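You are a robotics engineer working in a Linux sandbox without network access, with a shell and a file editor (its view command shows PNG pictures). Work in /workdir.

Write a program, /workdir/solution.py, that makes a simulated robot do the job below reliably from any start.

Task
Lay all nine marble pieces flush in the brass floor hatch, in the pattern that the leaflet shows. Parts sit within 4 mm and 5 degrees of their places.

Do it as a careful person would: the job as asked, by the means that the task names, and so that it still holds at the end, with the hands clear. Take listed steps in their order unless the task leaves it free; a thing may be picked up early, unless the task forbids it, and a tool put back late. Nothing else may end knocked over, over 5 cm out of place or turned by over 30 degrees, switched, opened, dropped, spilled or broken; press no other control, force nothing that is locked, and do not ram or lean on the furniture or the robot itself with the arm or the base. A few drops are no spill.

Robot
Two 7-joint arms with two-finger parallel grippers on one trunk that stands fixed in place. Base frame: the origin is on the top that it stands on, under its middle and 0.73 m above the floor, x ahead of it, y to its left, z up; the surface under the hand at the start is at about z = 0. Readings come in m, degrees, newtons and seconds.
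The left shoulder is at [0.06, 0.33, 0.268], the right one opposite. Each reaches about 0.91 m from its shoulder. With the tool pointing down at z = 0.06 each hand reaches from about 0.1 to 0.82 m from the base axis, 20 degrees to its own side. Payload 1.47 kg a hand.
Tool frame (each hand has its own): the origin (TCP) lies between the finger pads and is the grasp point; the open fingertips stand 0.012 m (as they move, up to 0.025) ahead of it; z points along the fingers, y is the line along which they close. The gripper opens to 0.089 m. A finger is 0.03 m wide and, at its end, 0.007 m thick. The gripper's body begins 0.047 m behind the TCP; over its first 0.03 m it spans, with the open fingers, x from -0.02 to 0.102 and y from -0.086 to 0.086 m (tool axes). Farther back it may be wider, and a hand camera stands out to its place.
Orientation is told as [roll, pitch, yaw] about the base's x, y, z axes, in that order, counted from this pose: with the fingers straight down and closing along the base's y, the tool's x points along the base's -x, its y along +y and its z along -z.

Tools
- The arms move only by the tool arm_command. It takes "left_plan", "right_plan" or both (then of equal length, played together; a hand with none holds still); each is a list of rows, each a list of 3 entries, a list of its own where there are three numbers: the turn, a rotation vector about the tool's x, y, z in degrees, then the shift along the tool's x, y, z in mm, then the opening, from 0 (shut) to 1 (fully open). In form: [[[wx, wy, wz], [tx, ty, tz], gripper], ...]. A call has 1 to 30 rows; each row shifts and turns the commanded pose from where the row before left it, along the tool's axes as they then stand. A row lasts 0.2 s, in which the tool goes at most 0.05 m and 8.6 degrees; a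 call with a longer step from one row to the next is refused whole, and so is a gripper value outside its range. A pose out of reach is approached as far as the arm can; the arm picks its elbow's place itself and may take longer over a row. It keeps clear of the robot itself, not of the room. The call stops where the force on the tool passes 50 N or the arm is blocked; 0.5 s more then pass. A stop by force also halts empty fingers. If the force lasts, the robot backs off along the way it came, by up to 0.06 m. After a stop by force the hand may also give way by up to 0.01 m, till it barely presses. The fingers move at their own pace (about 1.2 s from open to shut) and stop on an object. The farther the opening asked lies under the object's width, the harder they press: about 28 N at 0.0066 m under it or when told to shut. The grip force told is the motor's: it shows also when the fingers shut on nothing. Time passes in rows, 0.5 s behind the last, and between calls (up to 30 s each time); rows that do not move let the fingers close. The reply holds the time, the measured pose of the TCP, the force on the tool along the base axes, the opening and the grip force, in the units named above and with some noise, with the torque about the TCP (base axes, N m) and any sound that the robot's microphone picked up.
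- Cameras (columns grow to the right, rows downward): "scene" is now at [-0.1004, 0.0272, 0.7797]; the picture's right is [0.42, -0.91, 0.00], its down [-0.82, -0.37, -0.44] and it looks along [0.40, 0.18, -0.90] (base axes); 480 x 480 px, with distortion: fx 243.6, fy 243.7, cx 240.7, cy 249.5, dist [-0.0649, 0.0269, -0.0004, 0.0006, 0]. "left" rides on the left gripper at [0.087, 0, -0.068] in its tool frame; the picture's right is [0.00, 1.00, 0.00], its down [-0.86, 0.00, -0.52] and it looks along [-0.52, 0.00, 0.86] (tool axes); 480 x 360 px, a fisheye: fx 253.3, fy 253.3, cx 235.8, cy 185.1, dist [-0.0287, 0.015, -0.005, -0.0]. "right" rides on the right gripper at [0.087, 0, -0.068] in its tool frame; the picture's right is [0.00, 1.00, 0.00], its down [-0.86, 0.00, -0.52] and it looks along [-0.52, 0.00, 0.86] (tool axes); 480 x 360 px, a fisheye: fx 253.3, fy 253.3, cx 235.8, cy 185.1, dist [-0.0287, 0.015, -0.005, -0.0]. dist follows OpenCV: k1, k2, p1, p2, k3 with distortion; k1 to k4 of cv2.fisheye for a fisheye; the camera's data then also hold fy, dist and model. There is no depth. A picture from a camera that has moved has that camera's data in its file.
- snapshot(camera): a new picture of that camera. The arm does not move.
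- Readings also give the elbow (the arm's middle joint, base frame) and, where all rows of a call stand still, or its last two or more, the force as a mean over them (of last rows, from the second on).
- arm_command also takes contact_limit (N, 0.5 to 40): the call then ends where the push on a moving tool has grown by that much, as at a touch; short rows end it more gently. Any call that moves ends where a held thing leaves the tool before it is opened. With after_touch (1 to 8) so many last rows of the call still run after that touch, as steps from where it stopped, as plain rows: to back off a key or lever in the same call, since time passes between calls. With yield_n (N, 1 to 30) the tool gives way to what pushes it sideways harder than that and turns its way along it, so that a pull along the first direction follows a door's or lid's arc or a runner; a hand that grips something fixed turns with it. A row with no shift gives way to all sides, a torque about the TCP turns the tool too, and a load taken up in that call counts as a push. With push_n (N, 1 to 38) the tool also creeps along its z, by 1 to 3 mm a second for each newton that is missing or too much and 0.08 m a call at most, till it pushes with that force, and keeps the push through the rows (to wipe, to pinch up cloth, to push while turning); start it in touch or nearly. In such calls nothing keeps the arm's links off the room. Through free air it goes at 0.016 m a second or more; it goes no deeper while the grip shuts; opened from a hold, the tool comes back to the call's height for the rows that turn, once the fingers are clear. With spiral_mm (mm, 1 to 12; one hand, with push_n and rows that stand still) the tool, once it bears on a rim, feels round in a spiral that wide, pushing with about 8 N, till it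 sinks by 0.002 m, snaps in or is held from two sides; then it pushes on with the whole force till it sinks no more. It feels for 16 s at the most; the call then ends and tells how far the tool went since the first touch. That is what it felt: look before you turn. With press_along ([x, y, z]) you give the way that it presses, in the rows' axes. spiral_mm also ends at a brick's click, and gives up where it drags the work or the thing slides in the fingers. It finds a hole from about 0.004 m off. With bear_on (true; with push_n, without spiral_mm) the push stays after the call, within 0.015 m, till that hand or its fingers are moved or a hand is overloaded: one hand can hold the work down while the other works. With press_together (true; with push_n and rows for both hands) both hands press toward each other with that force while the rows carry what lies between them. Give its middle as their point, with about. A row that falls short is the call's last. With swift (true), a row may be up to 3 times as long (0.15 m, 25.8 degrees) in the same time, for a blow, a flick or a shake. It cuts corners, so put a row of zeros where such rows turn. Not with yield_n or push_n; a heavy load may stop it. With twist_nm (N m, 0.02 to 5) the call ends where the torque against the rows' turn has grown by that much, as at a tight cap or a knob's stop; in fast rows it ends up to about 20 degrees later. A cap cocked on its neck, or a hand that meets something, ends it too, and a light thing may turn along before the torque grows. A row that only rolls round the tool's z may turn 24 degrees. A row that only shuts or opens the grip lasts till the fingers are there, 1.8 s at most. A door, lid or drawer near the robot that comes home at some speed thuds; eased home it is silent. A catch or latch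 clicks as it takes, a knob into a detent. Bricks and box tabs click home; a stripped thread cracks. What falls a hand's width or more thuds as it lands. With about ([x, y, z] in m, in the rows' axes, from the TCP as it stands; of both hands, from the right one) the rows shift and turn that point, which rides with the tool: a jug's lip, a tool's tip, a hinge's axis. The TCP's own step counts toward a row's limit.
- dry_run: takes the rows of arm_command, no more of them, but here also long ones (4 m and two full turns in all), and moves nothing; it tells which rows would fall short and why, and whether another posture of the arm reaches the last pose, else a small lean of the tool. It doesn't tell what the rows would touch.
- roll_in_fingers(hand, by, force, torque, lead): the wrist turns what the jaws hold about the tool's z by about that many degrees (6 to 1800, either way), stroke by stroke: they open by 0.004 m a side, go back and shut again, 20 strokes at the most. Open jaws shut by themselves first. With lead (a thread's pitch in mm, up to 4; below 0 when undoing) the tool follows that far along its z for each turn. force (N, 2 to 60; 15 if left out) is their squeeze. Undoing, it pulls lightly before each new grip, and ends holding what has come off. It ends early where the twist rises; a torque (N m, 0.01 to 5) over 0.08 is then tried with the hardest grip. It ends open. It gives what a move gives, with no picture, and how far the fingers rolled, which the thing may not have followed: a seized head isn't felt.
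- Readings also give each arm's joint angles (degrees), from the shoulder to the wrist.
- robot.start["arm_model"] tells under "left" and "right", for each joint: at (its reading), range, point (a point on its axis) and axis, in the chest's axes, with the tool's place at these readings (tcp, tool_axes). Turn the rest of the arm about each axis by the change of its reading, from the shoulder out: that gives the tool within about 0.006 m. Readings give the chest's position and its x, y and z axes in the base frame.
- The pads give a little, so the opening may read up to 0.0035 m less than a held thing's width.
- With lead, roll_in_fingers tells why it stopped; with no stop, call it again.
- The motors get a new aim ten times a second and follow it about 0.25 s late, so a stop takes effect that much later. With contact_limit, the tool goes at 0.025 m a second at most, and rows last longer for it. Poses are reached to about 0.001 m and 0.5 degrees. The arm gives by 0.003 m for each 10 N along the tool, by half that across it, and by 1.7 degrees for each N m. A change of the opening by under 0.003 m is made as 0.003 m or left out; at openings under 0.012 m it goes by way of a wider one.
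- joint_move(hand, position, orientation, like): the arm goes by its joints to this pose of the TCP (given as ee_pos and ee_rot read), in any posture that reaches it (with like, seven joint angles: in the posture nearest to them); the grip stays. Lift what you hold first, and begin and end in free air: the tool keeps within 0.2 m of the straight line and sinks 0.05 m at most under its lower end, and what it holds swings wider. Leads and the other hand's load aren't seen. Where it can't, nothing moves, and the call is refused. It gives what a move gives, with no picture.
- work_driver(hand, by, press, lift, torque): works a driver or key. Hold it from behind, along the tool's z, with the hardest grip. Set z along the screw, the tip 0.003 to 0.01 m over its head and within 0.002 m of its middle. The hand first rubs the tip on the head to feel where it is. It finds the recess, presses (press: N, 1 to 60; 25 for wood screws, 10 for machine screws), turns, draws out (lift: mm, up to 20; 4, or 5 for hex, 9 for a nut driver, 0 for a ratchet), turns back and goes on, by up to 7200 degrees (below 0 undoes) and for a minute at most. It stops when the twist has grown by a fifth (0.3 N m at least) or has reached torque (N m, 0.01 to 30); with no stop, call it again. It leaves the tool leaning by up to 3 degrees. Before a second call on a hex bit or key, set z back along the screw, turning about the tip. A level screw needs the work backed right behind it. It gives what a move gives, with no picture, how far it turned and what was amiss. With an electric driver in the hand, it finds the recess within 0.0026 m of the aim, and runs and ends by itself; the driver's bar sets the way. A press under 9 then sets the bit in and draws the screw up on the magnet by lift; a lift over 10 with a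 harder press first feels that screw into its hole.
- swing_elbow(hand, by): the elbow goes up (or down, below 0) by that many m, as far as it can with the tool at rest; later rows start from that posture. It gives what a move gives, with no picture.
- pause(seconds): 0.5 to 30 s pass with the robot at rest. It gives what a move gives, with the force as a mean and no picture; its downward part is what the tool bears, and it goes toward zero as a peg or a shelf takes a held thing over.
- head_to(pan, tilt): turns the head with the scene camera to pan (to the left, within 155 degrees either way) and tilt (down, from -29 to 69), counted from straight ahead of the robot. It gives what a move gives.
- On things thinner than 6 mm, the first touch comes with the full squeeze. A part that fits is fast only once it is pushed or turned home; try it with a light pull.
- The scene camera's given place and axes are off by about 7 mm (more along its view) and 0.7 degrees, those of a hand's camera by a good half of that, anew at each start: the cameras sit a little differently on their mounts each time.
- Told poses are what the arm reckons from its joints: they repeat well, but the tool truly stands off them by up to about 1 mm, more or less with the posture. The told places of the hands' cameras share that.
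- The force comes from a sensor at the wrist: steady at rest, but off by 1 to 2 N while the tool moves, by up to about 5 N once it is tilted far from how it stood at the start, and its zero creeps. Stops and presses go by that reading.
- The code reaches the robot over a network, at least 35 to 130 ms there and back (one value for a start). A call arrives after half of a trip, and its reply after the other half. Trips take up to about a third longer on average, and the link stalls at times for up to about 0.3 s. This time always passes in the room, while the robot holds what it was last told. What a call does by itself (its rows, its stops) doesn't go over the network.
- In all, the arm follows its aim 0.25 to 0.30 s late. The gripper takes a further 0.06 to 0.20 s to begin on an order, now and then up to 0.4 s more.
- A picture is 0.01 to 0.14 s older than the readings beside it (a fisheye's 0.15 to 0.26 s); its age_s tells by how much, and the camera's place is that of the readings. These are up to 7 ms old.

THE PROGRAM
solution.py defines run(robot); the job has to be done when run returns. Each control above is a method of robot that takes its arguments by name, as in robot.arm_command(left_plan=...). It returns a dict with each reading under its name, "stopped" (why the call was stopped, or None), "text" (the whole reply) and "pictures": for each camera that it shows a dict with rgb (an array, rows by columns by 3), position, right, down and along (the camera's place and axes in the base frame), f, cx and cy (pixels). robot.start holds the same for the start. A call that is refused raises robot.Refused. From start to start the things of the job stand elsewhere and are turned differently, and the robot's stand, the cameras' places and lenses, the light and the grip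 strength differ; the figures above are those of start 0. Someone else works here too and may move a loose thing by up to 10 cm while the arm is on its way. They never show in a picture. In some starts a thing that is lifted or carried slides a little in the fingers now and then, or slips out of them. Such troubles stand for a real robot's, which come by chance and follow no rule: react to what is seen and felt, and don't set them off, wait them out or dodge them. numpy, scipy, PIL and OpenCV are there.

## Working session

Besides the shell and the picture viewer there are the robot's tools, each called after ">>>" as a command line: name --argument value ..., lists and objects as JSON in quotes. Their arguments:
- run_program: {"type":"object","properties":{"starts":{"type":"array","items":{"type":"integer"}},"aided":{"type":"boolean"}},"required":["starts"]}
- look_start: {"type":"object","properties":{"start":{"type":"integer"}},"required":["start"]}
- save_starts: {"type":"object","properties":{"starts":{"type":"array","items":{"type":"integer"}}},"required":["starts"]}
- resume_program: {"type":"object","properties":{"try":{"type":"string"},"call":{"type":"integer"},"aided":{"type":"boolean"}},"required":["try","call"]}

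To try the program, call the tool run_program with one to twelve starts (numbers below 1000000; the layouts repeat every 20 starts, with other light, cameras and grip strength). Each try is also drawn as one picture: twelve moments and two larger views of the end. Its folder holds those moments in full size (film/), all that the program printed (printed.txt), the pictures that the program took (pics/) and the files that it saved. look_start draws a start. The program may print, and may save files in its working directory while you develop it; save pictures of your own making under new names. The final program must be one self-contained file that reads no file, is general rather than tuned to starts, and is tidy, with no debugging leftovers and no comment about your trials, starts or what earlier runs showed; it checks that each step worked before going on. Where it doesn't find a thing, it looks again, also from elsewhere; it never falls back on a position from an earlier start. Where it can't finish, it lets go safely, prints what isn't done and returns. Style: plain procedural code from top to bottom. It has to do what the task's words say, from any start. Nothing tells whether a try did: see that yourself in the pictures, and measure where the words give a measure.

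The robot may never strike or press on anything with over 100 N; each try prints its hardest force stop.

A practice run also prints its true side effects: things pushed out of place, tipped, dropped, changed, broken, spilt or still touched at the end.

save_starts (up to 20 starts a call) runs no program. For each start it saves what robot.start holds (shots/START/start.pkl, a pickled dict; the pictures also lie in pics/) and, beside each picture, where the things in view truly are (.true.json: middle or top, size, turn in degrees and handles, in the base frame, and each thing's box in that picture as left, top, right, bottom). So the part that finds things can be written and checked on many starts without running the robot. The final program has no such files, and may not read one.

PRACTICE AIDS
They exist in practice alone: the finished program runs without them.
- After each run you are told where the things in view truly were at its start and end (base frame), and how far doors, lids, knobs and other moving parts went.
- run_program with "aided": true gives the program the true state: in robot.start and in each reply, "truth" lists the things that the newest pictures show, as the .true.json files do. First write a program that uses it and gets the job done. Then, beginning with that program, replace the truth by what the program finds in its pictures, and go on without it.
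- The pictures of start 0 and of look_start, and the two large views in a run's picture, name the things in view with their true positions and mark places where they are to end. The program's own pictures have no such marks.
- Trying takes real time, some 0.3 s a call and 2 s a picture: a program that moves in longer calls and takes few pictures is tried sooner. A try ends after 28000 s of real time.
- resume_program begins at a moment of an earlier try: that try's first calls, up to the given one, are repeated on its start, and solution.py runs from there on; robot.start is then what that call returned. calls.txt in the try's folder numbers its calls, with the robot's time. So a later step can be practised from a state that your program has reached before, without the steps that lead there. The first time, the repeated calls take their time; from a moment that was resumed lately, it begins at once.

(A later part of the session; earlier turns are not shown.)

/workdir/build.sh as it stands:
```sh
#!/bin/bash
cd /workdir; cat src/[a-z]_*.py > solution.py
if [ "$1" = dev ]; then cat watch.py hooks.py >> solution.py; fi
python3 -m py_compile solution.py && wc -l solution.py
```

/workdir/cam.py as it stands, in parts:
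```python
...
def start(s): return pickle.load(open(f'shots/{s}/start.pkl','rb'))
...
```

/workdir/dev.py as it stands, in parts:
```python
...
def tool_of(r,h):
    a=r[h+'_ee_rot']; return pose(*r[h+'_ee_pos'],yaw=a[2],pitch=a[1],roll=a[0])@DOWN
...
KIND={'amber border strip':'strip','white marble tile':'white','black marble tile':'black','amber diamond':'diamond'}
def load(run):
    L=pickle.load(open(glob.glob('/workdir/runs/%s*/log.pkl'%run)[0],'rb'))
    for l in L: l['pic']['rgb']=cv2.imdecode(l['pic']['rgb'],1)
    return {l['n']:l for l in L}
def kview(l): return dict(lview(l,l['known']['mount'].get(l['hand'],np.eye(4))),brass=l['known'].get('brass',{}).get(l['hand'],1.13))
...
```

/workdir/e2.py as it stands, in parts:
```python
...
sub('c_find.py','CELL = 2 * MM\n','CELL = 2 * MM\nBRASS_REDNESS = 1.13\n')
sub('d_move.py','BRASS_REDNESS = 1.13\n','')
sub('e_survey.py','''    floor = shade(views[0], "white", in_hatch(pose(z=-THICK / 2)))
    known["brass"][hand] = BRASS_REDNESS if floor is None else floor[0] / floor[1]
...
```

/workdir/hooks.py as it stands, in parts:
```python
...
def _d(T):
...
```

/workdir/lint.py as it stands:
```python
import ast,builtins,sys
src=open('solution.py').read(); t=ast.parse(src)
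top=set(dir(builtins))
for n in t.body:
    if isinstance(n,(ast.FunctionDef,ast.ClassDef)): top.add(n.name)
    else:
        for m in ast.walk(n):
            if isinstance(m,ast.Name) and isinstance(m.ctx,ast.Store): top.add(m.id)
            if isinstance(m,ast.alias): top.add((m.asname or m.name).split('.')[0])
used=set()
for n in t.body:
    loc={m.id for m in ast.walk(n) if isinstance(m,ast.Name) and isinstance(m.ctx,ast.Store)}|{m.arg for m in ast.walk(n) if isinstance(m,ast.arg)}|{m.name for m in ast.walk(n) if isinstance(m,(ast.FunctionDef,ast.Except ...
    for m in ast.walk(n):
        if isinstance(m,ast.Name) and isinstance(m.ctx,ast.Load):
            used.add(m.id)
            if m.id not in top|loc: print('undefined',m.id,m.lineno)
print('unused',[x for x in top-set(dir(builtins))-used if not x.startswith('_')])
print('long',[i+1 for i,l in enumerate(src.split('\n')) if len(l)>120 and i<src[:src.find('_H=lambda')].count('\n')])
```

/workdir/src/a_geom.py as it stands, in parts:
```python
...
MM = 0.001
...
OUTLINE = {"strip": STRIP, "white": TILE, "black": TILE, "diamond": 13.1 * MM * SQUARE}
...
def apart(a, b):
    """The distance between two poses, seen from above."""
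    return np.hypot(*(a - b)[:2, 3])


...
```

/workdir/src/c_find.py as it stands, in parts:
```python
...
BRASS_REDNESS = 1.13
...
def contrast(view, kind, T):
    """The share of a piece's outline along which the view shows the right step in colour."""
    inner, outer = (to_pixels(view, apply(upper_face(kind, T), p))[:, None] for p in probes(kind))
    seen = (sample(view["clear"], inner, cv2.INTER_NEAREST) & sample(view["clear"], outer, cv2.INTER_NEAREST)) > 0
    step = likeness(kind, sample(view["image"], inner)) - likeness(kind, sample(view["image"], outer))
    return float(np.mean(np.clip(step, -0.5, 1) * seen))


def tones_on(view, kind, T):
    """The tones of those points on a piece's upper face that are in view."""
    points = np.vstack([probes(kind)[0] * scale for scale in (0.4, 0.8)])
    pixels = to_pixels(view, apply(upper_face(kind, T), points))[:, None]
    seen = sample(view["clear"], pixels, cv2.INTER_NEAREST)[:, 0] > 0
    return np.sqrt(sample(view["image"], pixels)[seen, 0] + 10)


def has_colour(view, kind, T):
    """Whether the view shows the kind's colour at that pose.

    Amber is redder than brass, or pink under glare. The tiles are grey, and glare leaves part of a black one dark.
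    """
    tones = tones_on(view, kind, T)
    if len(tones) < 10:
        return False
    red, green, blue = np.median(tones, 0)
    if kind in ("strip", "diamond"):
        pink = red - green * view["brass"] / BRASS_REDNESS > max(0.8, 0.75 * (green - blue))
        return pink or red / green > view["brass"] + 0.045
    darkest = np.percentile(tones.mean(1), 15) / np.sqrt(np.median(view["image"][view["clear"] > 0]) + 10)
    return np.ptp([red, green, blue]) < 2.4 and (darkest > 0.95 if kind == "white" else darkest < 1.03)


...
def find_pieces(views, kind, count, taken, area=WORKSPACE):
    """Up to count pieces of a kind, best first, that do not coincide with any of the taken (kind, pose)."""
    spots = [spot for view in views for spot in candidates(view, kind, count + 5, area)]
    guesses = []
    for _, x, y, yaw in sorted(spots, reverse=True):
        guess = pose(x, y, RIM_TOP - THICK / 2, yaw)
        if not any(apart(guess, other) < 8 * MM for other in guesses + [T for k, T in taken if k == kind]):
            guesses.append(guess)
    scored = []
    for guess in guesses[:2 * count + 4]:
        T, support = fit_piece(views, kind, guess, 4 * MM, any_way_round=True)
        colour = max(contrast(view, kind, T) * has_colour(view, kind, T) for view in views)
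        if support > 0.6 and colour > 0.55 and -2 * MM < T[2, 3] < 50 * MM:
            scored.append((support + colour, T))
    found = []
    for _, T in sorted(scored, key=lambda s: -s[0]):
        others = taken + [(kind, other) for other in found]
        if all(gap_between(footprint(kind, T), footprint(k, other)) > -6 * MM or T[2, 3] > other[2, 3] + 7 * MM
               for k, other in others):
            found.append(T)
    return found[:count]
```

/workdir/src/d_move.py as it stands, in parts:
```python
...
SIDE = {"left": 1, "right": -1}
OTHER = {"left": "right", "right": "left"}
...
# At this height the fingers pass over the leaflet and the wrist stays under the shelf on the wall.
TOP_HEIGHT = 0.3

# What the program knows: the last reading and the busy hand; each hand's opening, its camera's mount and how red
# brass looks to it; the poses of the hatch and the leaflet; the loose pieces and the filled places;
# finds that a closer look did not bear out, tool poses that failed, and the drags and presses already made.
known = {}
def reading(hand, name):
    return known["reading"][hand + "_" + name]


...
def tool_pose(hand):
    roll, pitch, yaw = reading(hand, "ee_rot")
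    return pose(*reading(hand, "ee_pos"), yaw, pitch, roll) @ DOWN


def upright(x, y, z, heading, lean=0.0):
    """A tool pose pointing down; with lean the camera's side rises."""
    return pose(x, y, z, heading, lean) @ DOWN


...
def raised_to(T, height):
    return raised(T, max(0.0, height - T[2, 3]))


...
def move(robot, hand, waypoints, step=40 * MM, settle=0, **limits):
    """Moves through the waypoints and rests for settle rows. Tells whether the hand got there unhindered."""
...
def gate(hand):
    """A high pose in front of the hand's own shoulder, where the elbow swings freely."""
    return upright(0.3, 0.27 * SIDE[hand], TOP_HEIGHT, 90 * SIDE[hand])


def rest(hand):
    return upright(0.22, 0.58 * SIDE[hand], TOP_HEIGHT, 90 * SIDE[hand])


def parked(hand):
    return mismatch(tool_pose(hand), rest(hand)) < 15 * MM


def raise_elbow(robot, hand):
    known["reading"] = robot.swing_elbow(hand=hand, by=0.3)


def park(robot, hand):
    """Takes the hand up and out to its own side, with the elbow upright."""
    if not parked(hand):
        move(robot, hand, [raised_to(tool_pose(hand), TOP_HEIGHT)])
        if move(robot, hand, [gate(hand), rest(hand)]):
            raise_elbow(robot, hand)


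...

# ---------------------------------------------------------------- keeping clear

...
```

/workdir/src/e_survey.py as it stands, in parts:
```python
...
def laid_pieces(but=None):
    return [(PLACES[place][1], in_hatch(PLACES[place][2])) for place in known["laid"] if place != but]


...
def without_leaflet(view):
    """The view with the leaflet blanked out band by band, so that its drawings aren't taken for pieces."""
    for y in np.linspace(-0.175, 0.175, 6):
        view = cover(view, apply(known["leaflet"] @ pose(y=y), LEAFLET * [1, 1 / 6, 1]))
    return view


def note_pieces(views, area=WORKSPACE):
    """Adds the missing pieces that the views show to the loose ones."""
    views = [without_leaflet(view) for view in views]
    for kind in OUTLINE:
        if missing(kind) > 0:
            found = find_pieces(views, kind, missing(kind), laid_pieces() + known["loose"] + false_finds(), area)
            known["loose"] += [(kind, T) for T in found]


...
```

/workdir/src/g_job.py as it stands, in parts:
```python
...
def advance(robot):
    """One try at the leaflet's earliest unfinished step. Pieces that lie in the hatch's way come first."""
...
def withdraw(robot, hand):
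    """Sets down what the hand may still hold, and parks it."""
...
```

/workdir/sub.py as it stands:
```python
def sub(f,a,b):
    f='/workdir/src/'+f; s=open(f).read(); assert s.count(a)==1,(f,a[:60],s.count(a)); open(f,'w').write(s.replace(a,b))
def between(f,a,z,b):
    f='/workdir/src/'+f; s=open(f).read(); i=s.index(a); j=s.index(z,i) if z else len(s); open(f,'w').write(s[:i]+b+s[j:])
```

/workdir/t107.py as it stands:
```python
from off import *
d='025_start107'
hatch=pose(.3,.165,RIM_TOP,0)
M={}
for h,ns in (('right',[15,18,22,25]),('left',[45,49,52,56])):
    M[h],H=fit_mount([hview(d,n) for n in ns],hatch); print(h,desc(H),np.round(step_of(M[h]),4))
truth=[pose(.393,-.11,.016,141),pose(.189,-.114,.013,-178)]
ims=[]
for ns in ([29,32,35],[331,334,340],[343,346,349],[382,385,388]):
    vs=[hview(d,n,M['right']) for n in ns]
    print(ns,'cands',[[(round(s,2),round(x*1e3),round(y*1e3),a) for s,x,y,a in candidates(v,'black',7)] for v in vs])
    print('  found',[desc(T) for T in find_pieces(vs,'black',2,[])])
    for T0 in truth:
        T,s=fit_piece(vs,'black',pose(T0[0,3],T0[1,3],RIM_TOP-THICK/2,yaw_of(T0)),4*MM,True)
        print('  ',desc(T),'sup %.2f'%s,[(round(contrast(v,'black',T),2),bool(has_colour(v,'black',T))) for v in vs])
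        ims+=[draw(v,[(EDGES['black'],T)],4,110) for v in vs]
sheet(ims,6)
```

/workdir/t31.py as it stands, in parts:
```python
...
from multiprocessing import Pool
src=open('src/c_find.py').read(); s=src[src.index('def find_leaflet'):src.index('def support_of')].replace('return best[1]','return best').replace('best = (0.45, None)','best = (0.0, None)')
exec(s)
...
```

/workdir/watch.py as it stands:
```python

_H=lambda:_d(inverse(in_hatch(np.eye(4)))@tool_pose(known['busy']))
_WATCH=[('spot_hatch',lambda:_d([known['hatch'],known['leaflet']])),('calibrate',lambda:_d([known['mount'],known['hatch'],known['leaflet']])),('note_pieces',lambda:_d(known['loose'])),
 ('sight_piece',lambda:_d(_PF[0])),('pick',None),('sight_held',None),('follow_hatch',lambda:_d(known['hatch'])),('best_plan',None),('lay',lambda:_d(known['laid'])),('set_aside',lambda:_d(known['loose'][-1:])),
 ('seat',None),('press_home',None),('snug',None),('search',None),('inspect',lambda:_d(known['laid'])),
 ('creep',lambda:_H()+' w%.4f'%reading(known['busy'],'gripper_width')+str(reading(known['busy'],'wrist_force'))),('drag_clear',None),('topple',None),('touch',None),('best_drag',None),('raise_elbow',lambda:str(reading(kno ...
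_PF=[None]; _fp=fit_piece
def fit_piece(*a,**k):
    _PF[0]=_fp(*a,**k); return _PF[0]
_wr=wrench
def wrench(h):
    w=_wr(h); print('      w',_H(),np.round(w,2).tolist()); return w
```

```bash
cd /workdir && cat mkexp.py; cat e8.py; grep -n "^3[67][0-9] \|^38[0-3] " runs/024_start58/calls.txt | tr '\n' ';'; python3 - <<'E'
import pickle,glob,numpy as np
# postures seen near the spot
for d in sorted(glob.glob('/workdir/runs/022*_start*/log.pkl'))[:6]:
    for l in pickle.load(open(d,'rb')):
        r=l['r']; h=l['hand']
        if h=='scene': continue
        p=np.array(r[h+'_ee_pos']); s=np.array([.06,.33 if h=='left' else -.33])
        if abs(np.hypot(*(p[:2]-s))-.45)<.05 and p[2]>.19: print(h,p,r[h+'_ee_rot'],r[h+'_joint angles'])
E
python3 - <<'E'
import pickle,glob,numpy as np
for f in sorted(glob.glob('/workdir/shots/*/start.pkl')):
    s=pickle.load(open(f,'rb')); print(f.split('/')[-2],s['left_ee_pos'],s['left_joint angles'][:3],s['right_ee_pos'],s['right_joint angles'][:3])
E
```

```text
"""usage: mkexp.py RUN CALL expfile  -> solution.py that restores `known` from that run's log and runs exp's run()"""
import sys,pickle,glob,base64,subprocess
run,call,exp=sys.argv[1],int(sys.argv[2]),sys.argv[3]
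L=pickle.load(open(glob.glob('/workdir/runs/%s*/log.pkl'%run)[0],'rb'))
l=[l for l in L if l['n']<=call][-1]
src=''.join(open(f).read() for f in sorted(glob.glob('/workdir/src/[a-z]_*.py')))
k=dict(l['known'],reading=l['r'])
src+='\nimport pickle,base64\nknown.update(pickle.loads(base64.b64decode(%r)))\n'%base64.b64encode(pickle.dumps(k))
src+=open(exp).read()+open('/workdir/watch.py').read()+open('/workdir/hooks.py').read()
open('/workdir/solution.py','w').write(src)


def run(robot):
    for _ in range(8):
        advance(robot)
        if not empty_places():
            inspect(robot)
        if not empty_places():
            break
    for hand in (known["busy"], OTHER[known["busy"]]):
        withdraw(robot, hand)
360:360 600.3 s arm_command;361:361 601.7 s arm_command;362:362 603.1 s arm_command;363:363 605.4 s arm_command;364:364 606.2 s arm_command;365:365 606.3 s dry_run;366:366 607.3 s arm_command;367:367 609.3 s arm_command;368:368 611.5 s arm_command;369:369 612.5 s arm_command;370:370 612.8 s dry_run;371:371 612.9 s dry_run;372:372 613.0 s dry_run;373:373 613.1 s dry_run;374:374 613.2 s dry_run;375:375 613.3 s dry_run;376:376 615.3 s arm_command;377:377 622.7 s arm_command;378:378 623.7 s arm_command;379:379 625.4 s swing_elbow;380:380 627.9 s arm_command;381:381 629.0 s swing_elbow;382:382 629.0 s dry_run;383:383 629.1 s dry_run;right [0.3307 0.06   0.2598] [0.1, 20.3, -90.1] [17.3, -13.0, 31.2, 128.4, 26.2, 49.9, -56.0]
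left [0.3299 0.6597 0.2602] [-0.2, 20.1, 90.2] [3.9, 8.8, -64.9, 105.3, 17.6, 89.1, -154.8]
right [0.3299 0.0085 0.2605] [0.2, 20.0, -89.9] [37.7, -18.7, 7.3, 135.2, 21.2, 50.7, -56.9]
right [0.3299 0.0458 0.2602] [0.1, 20.2, -90.0] [29.9, -13.9, 18.2, 130.4, 23.3, 49.6, -55.0]
left [0.331  0.6448 0.2595] [0.0, 20.0, 89.8] [1.3, 3.5, -58.4, 108.2, 13.6, 87.2, -150.5]
right [ 0.3291 -0.0022  0.2598] [0.1, 20.1, -89.8] [28.3, -20.7, 14.7, 136.2, 25.2, 52.5, -61.1]
right [ 0.33   -0.0031  0.2596] [0.2, 20.2, -89.7] [33.4, -20.4, 9.8, 136.6, 23.2, 51.6, -59.8]
0 [0.1763, 0.7135, 0.2488] [-71.8, -14.0, -1.3] [0.4513, -0.103, 0.2695] [30.2, -4.7, -0.1]
1 [0.3572, 0.1607, 0.3296] [61.7, -30.0, -24.3] [0.4159, -0.2032, 0.2426] [80.1, -31.5, -51.5]
10 [0.4248, 0.1841, 0.2715] [38.6, -16.9, -15.0] [0.441, -0.1393, 0.261] [65.5, -11.8, -36.0]
11 [0.3704, 0.1272, 0.3273] [61.1, -23.1, -22.6] [0.4403, -0.142, 0.259] [83.5, -16.5, -51.9]
12 [0.4099, 0.215, 0.2555] [37.1, -21.6, -16.6] [0.3623, -0.1481, 0.343] [59.3, -26.6, -21.8]
13 [0.5738, 0.0644, 0.2609] [0.3, 23.7, 34.6] [0.4063, -0.4451, 0.2803] [-63.7, -28.7, 37.3]
14 [0.3758, 0.11, 0.3095] [60.2, -20.0, -21.4] [0.348, -0.1796, 0.3474] [61.8, -33.6, -24.4]
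15 [0.2919, 0.6565, 0.29] [-34.9, -15.9, -17.5] [0.3841, -0.0768, 0.3043] [42.3, -13.2, -3.9]
16 [0.4605, 0.0449, 0.2653] [28.0, 3.0, 7.6] [0.3726, -0.331, 0.2971] [61.5, -49.8, -42.0]
17 [0.3617, 0.1484, 0.3432] [61.6, -27.1, -23.4] [0.3434, -0.189, 0.3406] [61.9, -35.8, -25.0]
18 [0.3791, 0.0974, 0.2978] [44.4, -16.4, -7.2] [0.3599, -0.1559, 0.3414] [58.9, -28.1, -21.9]
19 [0.3389, 0.196, 0.3421] [52.0, -35.2, -18.6] [0.3516, -0.1727, 0.3463] [62.3, -32.2, -24.7]
2 [0.4654, 0.2623, 0.241] [85.4, -32.8, -64.5] [0.4144, -0.2064, 0.266] [79.4, -32.8, -49.4]
3 [0.4083, 0.2177, 0.2732] [37.3, -22.6, -16.7] [0.4425, -0.1341, 0.2858] [54.4, -10.4, -25.3]
4 [0.3797, 0.2637, 0.3056] [78.9, -50.0, -45.2] [0.3822, -0.0853, 0.331] [45.7, -14.6, -7.4]
5 [0.3832, 0.0796, 0.3285] [39.8, -13.6, -1.8] [0.4373, -0.2865, 0.2502] [72.2, -34.8, -54.5]
6 [0.3627, 0.1481, 0.3135] [61.5, -27.5, -24.2] [0.3683, -0.1322, 0.329] [61.8, -24.2, -23.3]
7 [0.3404, 0.193, 0.346] [52.1, -34.5, -18.4] [0.4253, -0.1817, 0.2677] [81.8, -27.0, -50.7]
8 [0.4218, 0.1906, 0.2934] [38.8, -18.4, -15.4] [0.4199, -0.262, 0.2855] [86.6, -47.9, -54.5]
9 [0.3791, 0.0968, 0.3107] [43.9, -16.4, -6.7] [0.5038, -0.3157, 0.2395] [86.0, -26.1, -74.2]
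```

```bash
cd /workdir && cp -r src src_bak25 && PYTHONPATH=. python3 - <<'E'
from sub import *
between('d_move.py','def park(robot, hand):','# ---------------------------------------------------------------- keeping clear','''def unwind(robot, hand):
    """Turns the shoulder's joints back to the usual posture, at a reach where that hardly moves the tool."""
    position, heading = [0.4, 0.04 * SIDE[hand], TOP_HEIGHT], 90 * SIDE[hand]
    if move(robot, hand, [upright(*position, heading)]):
        try:
            known["reading"] = robot.joint_move(hand=hand, position=position, orientation=[0, 0, heading], like=POSTURE)
        except robot.Refused as refusal:
            print("The arm keeps its posture:", refusal)


def park(robot, hand):
    """Takes the hand up and out to its own side, in the usual posture and with the elbow upright."""
    if not parked(hand):
        move(robot, hand, [raised_to(tool_pose(hand), TOP_HEIGHT)])
        if move(robot, hand, [gate(hand)]):
            if reading(hand, "joint angles")[1] > 0:
                unwind(robot, hand)
            if move(robot, hand, [gate(hand), rest(hand)]):
                raise_elbow(robot, hand)


def take_turn(robot, hand):
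    """Makes room for this hand, and brings it forward if it is parked or its shoulder has wound itself round."""
    park(robot, OTHER[hand])
    known["busy"] = hand
    if reading(hand, "joint angles")[2] > 120:
        park(robot, hand)
    if parked(hand):
        move(robot, hand, [gate(hand)])
        raise_elbow(robot, hand)


''')
sub('d_move.py','TOP_HEIGHT = 0.3\n','TOP_HEIGHT = 0.3\n# An arm\'s usual joint angles when it reaches toward the middle of the table.\nPOSTURE = [40, -5, 0, 115, 0, 65, -50]\n')
E
sed -i "s/('drag_clear',None),/('drag_clear',None),('unwind',lambda:str([reading(h,'joint angles') for h in SIDE])+str([reading(h,'ee_pos') for h in SIDE])),/" watch.py
cat > e9.py <<'E'


def run(robot):
    known["reading"] = robot.start
    known["laid"] = [0, 1]
    known["busy"] = "left"
    known["loose"] = [p for p in known["loose"]]
    print(_d(known["loose"]))
    for _ in range(2):
        advance(robot)
    take_turn(robot, "right")
    for hand in (known["busy"], OTHER[known["busy"]]):
        withdraw(robot, hand)
E
python3 mkexp.py 024_start58 369 e9.py; cat t36.out; ls feat.pkl
```

```text
ls: cannot access 'feat.pkl': No such file or directory
```

>>> resume_program --try "024_start58" --call 369 --aided true

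```text
start 58: the program ran to its end; ended at 726 s after 63 calls; force stops 1, the hardest at 50 N; side effects: none; picture: runs/026_start58/film.png
truly, at the start (base frame, m): floor hatch middle [0.309, 0.133, 0.011], turned -94.0 degrees; amber border strip middle [0.231, 0.33, 0.016], turned -90.0 degrees; white marble tile middle [0.275, -0.017, 0.016], turned 41.0 degrees; amber border strip middle [0.287, 0.33, 0.016], turned 90.0 degrees; black marble tile middle [0.396, -0.205, 0.016], turned 37.0 degrees; amber border strip middle [0.343, 0.33, 0.016], turned -90.0 degrees; white marble tile middle [0.394, -0.014, 0.016], turned -99.0 degrees; amber border strip middle [0.42, 0.315, 0.016], turned -68.0 degrees; black marble tile middle [0.243, -0.2, 0.016], turned 113.0 degrees; amber diamond middle [0.305, -0.105, 0.016], turned -90.0 degrees; leaflet middle [0.598, 0.1, 0.133], turned -89.0 degrees; blue parts board middle [0.305, -0.105, 0.004], turned -90.0 degrees; blue parts board middle [0.315, 0.33, 0.004], turned -90.0 degrees
truly, at the end (base frame, m): floor hatch middle [0.308, 0.14, 0.011], turned -95.0 degrees; amber border strip middle [0.314, 0.203, 0.014], turned 175.0 degrees; white marble tile middle [0.275, -0.017, 0.016], turned 41.0 degrees; amber border strip middle [0.326, 0.238, 0.016], turned -6.0 degrees; black marble tile middle [0.396, -0.205, 0.016], turned 37.0 degrees; amber border strip middle [0.371, 0.135, 0.014], turned -95.0 degrees; white marble tile middle [0.394, -0.014, 0.016], turned -99.0 degrees; amber border strip middle [0.246, 0.145, 0.014], turned -95.0 degrees; black marble tile middle [0.243, -0.2, 0.016], turned 113.0 degrees; amber diamond middle [0.305, -0.105, 0.016], turned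 -90.0 degrees; yellow napkin middle [0.287, 0.742, 0.023], its own corners [[0.274, 0.752, 0.007], [0.323, 0.677, 0.005], [0.292, 0.706, 0.046], [0.3, 0.794, 0.005]], 15% lying open; white linen tub middle [0.3, 0.745, 0.015], turned -90.0 degrees; blue parts board middle [0.315, 0.33, 0.004], turned -90.0 degrees
```

```bash
cd /workdir && W=260 ./p 026 58 | grep -v "      w \|TOUCH\|creep" | head -50; tail -64 runs/026_start58/calls.txt | head -14; cat t36.out
```

```text
((white, [393.1 -13.6 16.0|y-97.9 r7.9 p5.3]), (white, [273.8 -17.5 16.2|y40.9]), (black, [242.1 -200.2 14.0|y114.1]), (black, [395.3 -205.0 13.8|y37.5]), (diamond, [304.1 -105.3 15.2|y0.5]), (strip, [232.5 330.7 15.6|y-90.2]), (strip, [327.5 238.6 14.4|y170.8
#0 best_plan ((5, 6), (2, 3)) -> (5, left, [0.0 0.0 23.9|y0.0], 2) 
#4 unwind (left) -> None [[35.2, -6.3, 4.9, 111.9, 0.6, 74.4, -50.3], [-174.5, 54.5, 139.6, 134.5, -32.0, 92.1, -111.9]][[0.4004, 0.0408, 0.3001], [0.2186, -0.579, 0.3016]]
#6 raise_elbow (left) -> None [-44.4, -37.4, -9.7, 137.3, -5.8, 79.7, -140.9]
#8 raise_elbow (left) -> None [6.8, -47.2, 4.8, 143.3, 3.3, 83.9, -80.3]
   #11 TRUTH [('hatch', (0.308, 0.14, 0.011), -95.0, 0), ('strip', (0.231, 0.33, 0.016), -90.0, 0), ('white', (0.275, -0.017, 0.016), 41.0, 0), ('strip', (0.326, 0.238, 0.016), -6.0, 180), ('black', (0.396, -0.205, 0.016), 37.0, 0), ('strip', (0.371, 0.135, 0.
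#11 sight_piece ((view11), 5) -> True ([230.9 331.6 16.9|y-90.1], 0.7621)
#13 sight_piece ((view11, view13), 5) -> True ([231.4 331.0 15.3|y-89.9], 0.7853)
#15 sight_piece ((view11, view13, view15), 5) -> True ([231.5 330.9 15.2|y-89.9], 0.7998)
#17 pick (left, 5, [0.0 0.0 23.9|y0.0]) -> None 
#17 advance () -> None ====================
#17 best_plan ((5, 6), (2, 3)) -> (5, left, [0.0 0.0 23.9|y180.0], 2) 
#20 sight_piece ((view20), 5) -> True ([232.2 330.9 16.9|y-90.0], 0.7338)
#22 sight_piece ((view20, view22), 5) -> True ([232.1 330.8 16.8|y-90.2], 0.8221)
#24 sight_piece ((view20, view22, view24), 5) -> True ([232.0 331.0 16.9|y-90.1], 0.8353)
#28 pick (left, 5, [0.0 0.0 23.9|y180.0]) -> [0.8 0.0 24.3|y180.0 r0.0 p-0.3] 
#31 raise_elbow (left) -> None [35.6, -32.7, -27.3, 171.6, -22.5, 40.1, -61.0]
   #34 TRUTH [('strip', (0.313, 0.19, 0.049), 175.0, 0)]
#34 sight_held (view34, strip, [0.8 0.0 24.3|y180.0 r0.0 p-0.3]) -> [0.4 0.8 24.0|y-179.9 r-0.1 p-0.6] 
#34 follow_hatch (view34, 0.003) -> True [309.6 141.2 22.0|y-5.1]
   #36 TRUTH [('strip', (0.314, 0.203, 0.035), 175.0, 1)]
#36 sight_held (view36, strip, [0.4 0.8 24.0|y-179.9 r-0.1 p-0.6]) -> [0.4 0.8 24.0|y180.0 r-0.1 p-0.7] 
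#36 follow_hatch (view36, 0.0012) -> True [309.5 141.0 22.0|y-5.1]
#39 seat (left, strip, [315.1 202.4 48.6|y-5.1 r0.1 p-0.7]) -> True 
#46 press_home (left, 2) -> True 
#51 snug (left, 2) -> True 
#51 lay (left, strip, [0.8 0.0 24.3|y180.0 r0.0 p-0.3], 2) -> None (0, 1, 2)
#51 advance () -> None ====================
#55 raise_elbow (left) -> None [-30.7, -38.8, -19.4, 136.7, -12.4, 80.9, -134.3]
#57 raise_elbow (right) -> None [-158.9, 46.9, 175.1, 142.9, -3.7, 84.0, -71.7]
#61 unwind (right) -> None [[-30.5, -38.9, -19.5, 136.7, -12.5, 80.9, -134.2], [39.9, -6.2, 0.6, 112.0, -0.1, 74.3, -49.4]][[0.2204, 0.5793, 0.3001], [0.4002, -0.0396, 0.2999]]
#63 raise_elbow (right) -> None [-29.7, -38.9, -20.1, 136.5, -12.8, 80.9, -133.5]
END calls 63 real 125 laid [0, 1, 2]
369 612.5 s arm_command
370 614.7 s arm_command
371 619.7 s arm_command
372 621.8 s arm_command
373 625.2 s joint_move
374 629.8 s arm_command
375 631.6 s swing_elbow
376 634.6 s arm_command
377 636.0 s swing_elbow
378 636.1 s dry_run
379 643.1 s arm_command
380 643.2 s snapshot
381 646.1 s arm_command
382 646.2 s snapshot
1959
```

```bash
cd /workdir && cat > t37.py <<'E'
import pickle,numpy as np
A=pickle.load(open('feat.pkl','rb'))
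for a in A:
    a['col']=max(c*h for c,h in zip(a['c'],a['h'])); a['true']=a['err']<0.012 and a['near']==a['kind']; a['z']=a['T'][2,3]
    a['share']=sum(a['h'])/max(1,sum(a['seen']))
A=[a for a in A if -0.002<a['z']<0.05 and (a['laid']>-0.006)]
old=lambda a:a['s']>0.6 and a['col']>0.55
for k in('strip','white','black','diamond'):
    B=[a for a in A if a['kind']==k]
    print('==',k,'true',sum(a['true'] for a in B),'acc',sum(a['true'] and old(a) for a in B),'false',sum(not a['true'] for a in B),'acc',sum(not a['true'] and old(a) for a in B))
    f=lambda a:'%s %s s%.2f col%.2f %s %s err%.0f %s xyz %s'%(a['run'],a['ns'][0],a['s'],a['col'],np.round(a['c'],2),''.join('YN-'[0 if h else 1 if s else 2] for h,s in zip(a['h'],a['seen'])),a['err']*1e3,a['near'],np.round(a['T'][:3,3]*1e3))
    for a in sorted([a for a in B if a['true'] and not old(a) and a['s']>0.7],key=lambda a:-a['s'])[:14]: print('  missed',f(a))
    for a in sorted([a for a in B if not a['true'] and a['s']>0.6 and a['col']>0.2],key=lambda a:-a['s'])[:10]: print('  FALSE ',f(a))
E
python3 t37.py
```

```text
== strip true 263 acc 263 false 221 acc 122
  FALSE  020_start45 105 s0.78 col0.87 [0.64 0.87] YY err16 strip xyz [239. 362.  12.]
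  FALSE  018_start34 92 s0.73 col0.70 [0.7  0.69] YY err19 strip xyz [344. 399.  16.]
  FALSE  018_start35 49 s0.73 col0.76 [0.76 0.73 0.45] YYY err16 strip xyz [419. 393.  13.]
  FALSE  020_start60 99 s0.72 col0.75 [0.75 0.66 0.58] YYY err19 strip xyz [368. 442.  15.]
  FALSE  022_start65 49 s0.72 col0.72 [0.72 0.63 0.65] YYY err22 strip xyz [247. 325.  16.]
  FALSE  019_start53 51 s0.71 col0.70 [0.63 0.7  0.64] YYY err21 strip xyz [224. 278.  20.]
  FALSE  022_start60 51 s0.71 col0.75 [0.75 0.66 0.58] YYY err18 strip xyz [367. 443.  18.]
  FALSE  022_start63 49 s0.71 col0.75 [0.75 0.71 0.53] YYY err15 strip xyz [288. 395.  16.]
  FALSE  018_start26 50 s0.71 col0.70 [0.69 0.68 0.7 ] YYY err17 strip xyz [285. 404.  16.]
  FALSE  018_start34 92 s0.70 col0.71 [0.71 0.65] YY err33 strip xyz [344. 347.  16.]
== white true 108 acc 107 false 296 acc 9
  missed 019_start59 248 s0.88 col0.00 [1. 1. 0.] NN- err1 white xyz [402.   5.  16.]
  FALSE  020_start52 25 s0.92 col0.51 [-0.06 -0.29  0.51] NNY err1 black xyz [ 369. -151.   15.]
  FALSE  020_start55 23 s0.92 col0.47 [-0.07  0.47  0.73] NYN err1 black xyz [390. -54.  15.]
  FALSE  018_start35 23 s0.90 col0.52 [0.   0.16 0.52] NNY err1 black xyz [390. -54.  14.]
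  FALSE  018_start31 24 s0.84 col0.64 [-0.2   0.02  0.64] NNY err0 black xyz [ 401. -154.   15.]
  FALSE  018_start27 25 s0.80 col0.62 [-0.23  0.36  0.62] NNY err0 black xyz [ 393. -110.   16.]
  FALSE  019_start41 281 s0.80 col0.52 [0.   0.   0.52] --Y err499 strip xyz [340. 722.  14.]
  FALSE  019_start47 24 s0.77 col0.76 [-0.11  0.57  0.76] NYY err2 black xyz [ 391. -111.   17.]
  FALSE  019_start41 281 s0.75 col0.44 [0.   0.   0.44] --Y err485 strip xyz [245. 705.  15.]
  FALSE  022_start66 272 s0.73 col0.54 [0.   0.54] -Y err37 strip xyz [341. 265.  16.]
  FALSE  018_start25 49 s0.72 col0.33 [0.   0.15 0.33] -YY err268 strip xyz [347. 668.  14.]
== black true 139 acc 124 false 186 acc 19
  missed 022_start66 272 s0.95 col0.40 [0.4 0. ] Y- err3 black xyz [ 218. -156.   14.]
  missed 019_start59 248 s0.94 col0.01 [0.01 0.   0.  ] Y-- err1 black xyz [ 241. -147.   15.]
  missed 019_start59 248 s0.91 col0.55 [ 0.55 -0.06  0.  ] Y-- err1 black xyz [ 340. -141.   16.]
  missed 018_start35 23 s0.90 col0.49 [ 0.49  0.42 -0.02] YYY err1 black xyz [390. -54.  14.]
  missed 019_start56 296 s0.90 col0.44 [0.44 0.09] Y- err2 black xyz [ 234. -253.   17.]
  missed 018_start35 274 s0.90 col0.17 [0.   0.17 0.  ] -Y- err1 black xyz [388. -53.  17.]
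  missed 018_start32 283 s0.90 col0.38 [0.38 0.2 ] YY err0 black xyz [ 223. -142.   16.]
  missed 020_start45 252 s0.86 col0.55 [0.55 0.4 ] YY err2 black xyz [ 193. -189.   15.]
  missed 022_start69 25 s0.85 col0.50 [ 0.5   0.29 -0.13] YYN err1 black xyz [ 385. -150.   15.]
  missed 022_start69 310 s0.85 col0.50 [ 0.5   0.29 -0.14] YYY err1 black xyz [ 385. -150.   14.]
  missed 019_start50 25 s0.83 col0.46 [0.46 0.29 0.05] YYY err1 black xyz [ 405. -115.   16.]
  missed 022_start76 23 s0.83 col0.54 [ 0.54 -0.02  0.44] YYY err1 black xyz [ 323. -225.   16.]
  missed 022_start76 292 s0.82 col0.53 [0.53 0.01 0.42] YYY err1 black xyz [ 323. -225.   15.]
  missed 019_start41 25 s0.73 col0.50 [ 0.5  -0.32  0.49] YYY err4 black xyz [ 339. -113.   12.]
  FALSE  019_start42 50 s0.75 col0.72 [0.   0.31 0.72] -YY err303 strip xyz [250. 712.  24.]
  FALSE  019_start41 290 s0.69 col0.59 [0.59] Y err498 strip xyz [244. 718.  16.]
  FALSE  022_start63 49 s0.69 col0.70 [0.   0.63 0.7 ] -YY err296 strip xyz [250. 713.  23.]
  FALSE  018_start25 49 s0.68 col0.64 [ 0.   -0.22  0.64] -YY err292 strip xyz [247. 668.  16.]
  FALSE  020_start52 51 s0.68 col0.69 [0.   0.47 0.69] -YY err317 strip xyz [250. 715.  23.]
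  FALSE  019_start47 50 s0.67 col0.64 [0.   0.53 0.64] -YY err261 strip xyz [250. 715.  21.]
  FALSE  022_start69 302 s0.67 col0.27 [0.27] Y err228 strip xyz [391. 403.  13.]
  FALSE  022_start66 51 s0.67 col0.63 [ 0.   -0.05  0.63] -YY err294 strip xyz [246. 716.  17.]
  FALSE  018_start34 92 s0.67 col0.47 [0.47 0.38] YY err53 strip xyz [250. 306.  15.]
  FALSE  018_start26 50 s0.66 col0.61 [ 0.   -0.27  0.61] -YY err296 strip xyz [246. 719.  14.]
== diamond true 85 acc 84 false 174 acc 0
  missed 019_start59 257 s0.87 col0.00 [0.71] N err1 diamond xyz [293.  20.  18.]
  FALSE  020_start52 25 s0.71 col0.28 [0.28 0.   0.  ] Y-- err191 strip xyz [414. 223.  16.]
```

```bash
cd /workdir && cat > t38.py <<'E'
from dev import *
A=pickle.load(open('feat.pkl','rb')); R={}
rows=[]
for run in sorted({a['run'] for a in A}):
    L=load(run)
    for a in A:
        if a['run']==run and a['err']<.004 and a['near']==a['kind'] and a['s']>.75:
            for n in a['ns']:
                v=kview(L[n]); t=tones_on(v,a['kind'],a['T'])
                if len(t)>=10:
                    m=np.median(t,0); bg=np.sqrt(np.median(v['image'][v['clear']>0],0)+10)
                    rows.append((a['kind'],run,n,L[n]['hand'],np.ptp(m),np.percentile(t.mean(1),15)/np.sqrt(np.median(v['image'][v['clear']>0])+10),m,bg,v['brass'],has_colour(v,a['kind'],a['T'])))
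for k in OUTLINE:
    B=[r for r in rows if r[0]==k]; print(k,len(B),'fail',sum(not r[-1] for r in B),'ptp pct',np.round(np.percentile([r[4] for r in B],[0,1,5,50,95,99,100]),2),'dark',np.round(np.percentile([r[5] for r in B],[0,1,5,50,95,99,100]),2))
    for r in [r for r in B if not r[-1]][:12]: print('   ',r[1:4],'%.2f %.2f'%r[4:6],np.round(r[6],1),np.round(r[7],1),round(r[8],3))
E
python3 t38.py; W=200 ./p 024 44 | grep -v "      w \|TOUCH\|creep\| dry " | grep -n "27\.6" | head -5
```

```text
strip 774 fail 2 ptp pct [1.46 2.02 2.89 6.49 8.1  8.96 9.62] dark [0.65 0.69 0.71 0.82 1.07 1.2  1.26]
    ('019_start49', 57, 'left') 2.99 1.22 [16.3 14.9 13.3] [12.4 11.9 11. ] 1.148
    ('019_start59', 57, 'left') 3.99 1.09 [16.2 14.2 12.3] [13.3 12.3 11.2] 1.178
white 251 fail 2 ptp pct [0.01 0.02 0.18 0.92 1.86 2.3  2.58] dark [1.16 1.19 1.21 1.32 1.42 1.46 1.47]
    ('019_start59', 248, 'left') 2.58 1.24 [16.2 14.9 13.6] [13.5 12.3 11.1] 1.178
    ('019_start59', 251, 'left') 2.54 1.27 [15.9 14.6 13.3] [12.6 11.2 10.2] 1.178
black 321 fail 2 ptp pct [0.05 0.11 0.21 0.46 1.01 1.51 2.11] dark [0.44 0.45 0.47 0.53 0.86 1.01 1.07]
    ('018_start27', 31, 'right') 0.83 1.04 [13.2 12.8 12.3] [10.8 10.6  9.9] 1.11
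    ('020_start52', 31, 'right') 1.24 1.07 [15.2 14.6 14. ] [11.5 11.1 10.7] 1.127
diamond 199 fail 1 ptp pct [2.12 2.34 3.94 6.48 7.93 8.52 9.73] dark [0.69 0.74 0.76 0.85 0.97 1.16 1.17]
    ('019_start59', 257, 'left') 3.13 1.16 [16.3 14.7 13.1] [13.5 12.4 11. ] 1.178
760:#1798 note_pieces ((view1792, view1795, view1798)) -> None ((diamond, [303.8 145.5 27.6|y-4.4]))
```

```bash
cd /workdir && cat > t39.py <<'E'
from dev import *
rows=[]
for d in sorted(sum((glob.glob('runs/%s*'%a) for a in ('018','019','020','022')),[])):
    run=d.split('/')[-1]; L=load(run)
    for n,l in L.items():
        if l['tag'] not in('pick','look_from','<listcomp>') or not l['truth']: continue
        K=l['known']; known.clear(); known.update(K); v=None
        items=[(k,T,'loose') for k,T in K['loose'] if k in('white','black')]+[(k,T,'laid') for k,T in laid_pieces() if k in('white','black')]
        for k,T,w in items:
            if not any(KIND.get(t['name'])==k and np.hypot(*(np.array(t['centre'][:2])-T[:2,3]))<.004 for t in l['truth']): continue
            if l['tag']=='pick' and apart(T,tool_of(l['r'],l['hand']))>.03: continue
            if w=='laid' and len(K['laid'])<9: continue
            v=v or kview(l); t=tones_on(v,k,T)
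            if len(t)>=10:
                m=np.median(t,0); c=v['brass']/BRASS_REDNESS
                rows.append((k,'inspect' if w=='laid' else 'pick' if l['tag']=='pick' else 'far',np.ptp(m),np.ptp(m*[1/c,1,c]),np.percentile(t.mean(1),15)/np.sqrt(np.median(v['image'][v['clear']>0])+10)))
for k in('white','black'):
    for tag in('pick','inspect','far'):
        B=np.array([r[2:] for r in rows if r[:2]==(k,tag)]); P=lambda i:np.round(np.percentile(B[:,i],[0,1,50,99,100]),2)
        print(k,tag,len(B),'ptp',P(0),'corrected',P(1),'dark',P(2))
E
python3 t39.py
```

```text
white pick 282 ptp [0.   0.02 1.1  2.37 2.44] corrected [0.12 0.37 1.23 1.79 2.11] dark [0.8  0.96 1.26 1.41 1.48]
white inspect 276 ptp [0.   0.02 1.11 2.29 2.48] corrected [0.28 0.35 1.16 1.85 1.91] dark [1.12 1.16 1.26 1.36 1.37]
white far 11 ptp [0.52 0.52 0.82 1.75 1.82] corrected [0.6  0.65 1.44 1.63 1.64] dark [1.21 1.21 1.26 1.39 1.39]
black pick 342 ptp [0.08 0.1  0.45 1.38 1.75] corrected [0.09 0.1  0.46 1.18 1.75] dark [0.37 0.42 0.51 0.81 0.84]
black inspect 276 ptp [0.09 0.12 0.48 1.22 1.44] corrected [0.1  0.16 0.48 1.18 1.64] dark [0.46 0.47 0.53 0.73 0.77]
black far 35 ptp [0.18 0.19 0.48 1.45 1.62] corrected [0.16 0.16 0.5  1.1  1.21] dark [0.44 0.45 0.52 0.83 0.85]
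```

```bash
cd /workdir && PYTHONPATH=. python3 - <<'E'
from sub import *
sub('c_find.py','''    red, green, blue = np.median(tones, 0)
''','''    red, green, blue = np.median(tones, 0)
    cast = view["brass"] / BRASS_REDNESS
''')
sub('c_find.py','red - green * view["brass"] / BRASS_REDNESS >','red - green * cast >')
sub('c_find.py','''np.ptp([red, green, blue]) < 2.4 and (darkest > 0.95 if kind == "white" else darkest < 1.03)''','''np.ptp([red / cast, green, blue * cast]) < 2.6 and (darkest > 0.95 if kind == "white" else darkest < 1.1)''')
sub('c_find.py','''        if support > 0.6 and colour > 0.55 and -2 * MM''','''        # Glare washes a black tile out, so a clear outline makes up for weak contrast.
        needed = 0.25 if kind == "black" and support > 0.8 else 0.55
        if support > 0.6 and colour > needed and -2 * MM''')
sub('e_survey.py','''    """Adds the missing pieces that the views show to the loose ones."""
    views = [without_leaflet(view) for view in views]
    for kind in OUTLINE:''','''    """Adds the missing pieces that the views show to the loose ones; black first, as it may look white in glare."""
    views = [without_leaflet(view) for view in views]
    for kind in ("strip", "black", "white", "diamond"):''')
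E
./build.sh && python3 lint.py && python3 t107.py | grep found; OMP_NUM_THREADS=1 timeout 560 python3 t35.py 022
```

```text
1554 solution.py
unused ['run']
long []
  found ['[187.88 -114.89 9.75] yaw -178.02 roll 0.00 pitch -0.00', '[392.39 -112.01 17.16] yaw 140.14 roll 0.00 pitch 0.00']
  found ['[188.79 -115.12 11.42] yaw -177.67 roll 1.13 pitch 11.27', '[393.25 -111.78 14.62] yaw 140.49 roll 0.00 pitch 0.00']
  found ['[188.87 -115.44 11.31] yaw -177.04 roll 1.27 pitch 13.78', '[392.64 -112.40 15.08] yaw 140.54 roll 0.00 pitch 0.00']
  found ['[189.13 -115.16 11.00] yaw -177.94 roll -0.43 pitch 10.71', '[393.21 -111.83 14.86] yaw 140.44 roll -0.00 pitch 0.00']
128
('022_start76', 416, 'diamond', np.float64(2.0), 90, 90, '[311.12 -26.74 11.49] yaw 156.70 roll 90.00 pitch -0.00')
('022_start76', 427, 'diamond', np.float64(1.3), 90, 90, '[310.92 -25.70 12.61] yaw 157.08 roll 90.00 pitch 0.00')
('022_start76', 436, 'diamond', np.float64(2.2), 90, 90, '[309.98 -25.88 13.06] yaw 157.06 roll 90.00 pitch -0.00')
('022_start76', 462, 'diamond', np.float64(5.2), 90, 16, '[314.03 -20.21 11.05] yaw 64.21 roll 12.98 pitch -8.82')
('022_start76', 501, 'diamond', np.float64(1.1), 90, 90, '[283.47 -72.00 20.84] yaw 157.20 roll 90.00 pitch 0.00')
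('022_start76', 510, 'diamond', np.float64(1.2), 90, 90, '[283.42 -72.10 21.17] yaw 155.94 roll 90.00 pitch -0.00')
('022_start76', 542, 'diamond', np.float64(2.0), 90, 90, '[285.65 -72.10 18.53] yaw 155.81 roll 90.00 pitch -0.00')
('022_start76', 556, 'diamond', np.float64(2.3), 90, 90, '[282.38 -72.58 20.63] yaw 154.70 roll 90.00 pitch -0.00')
('022_start76', 565, 'diamond', np.float64(1.5), 90, 90, '[282.59 -70.57 17.86] yaw 156.31 roll 90.00 pitch -0.00')
```

```bash
cd /workdir && ./build.sh dev
```

```text
1628 solution.py
```

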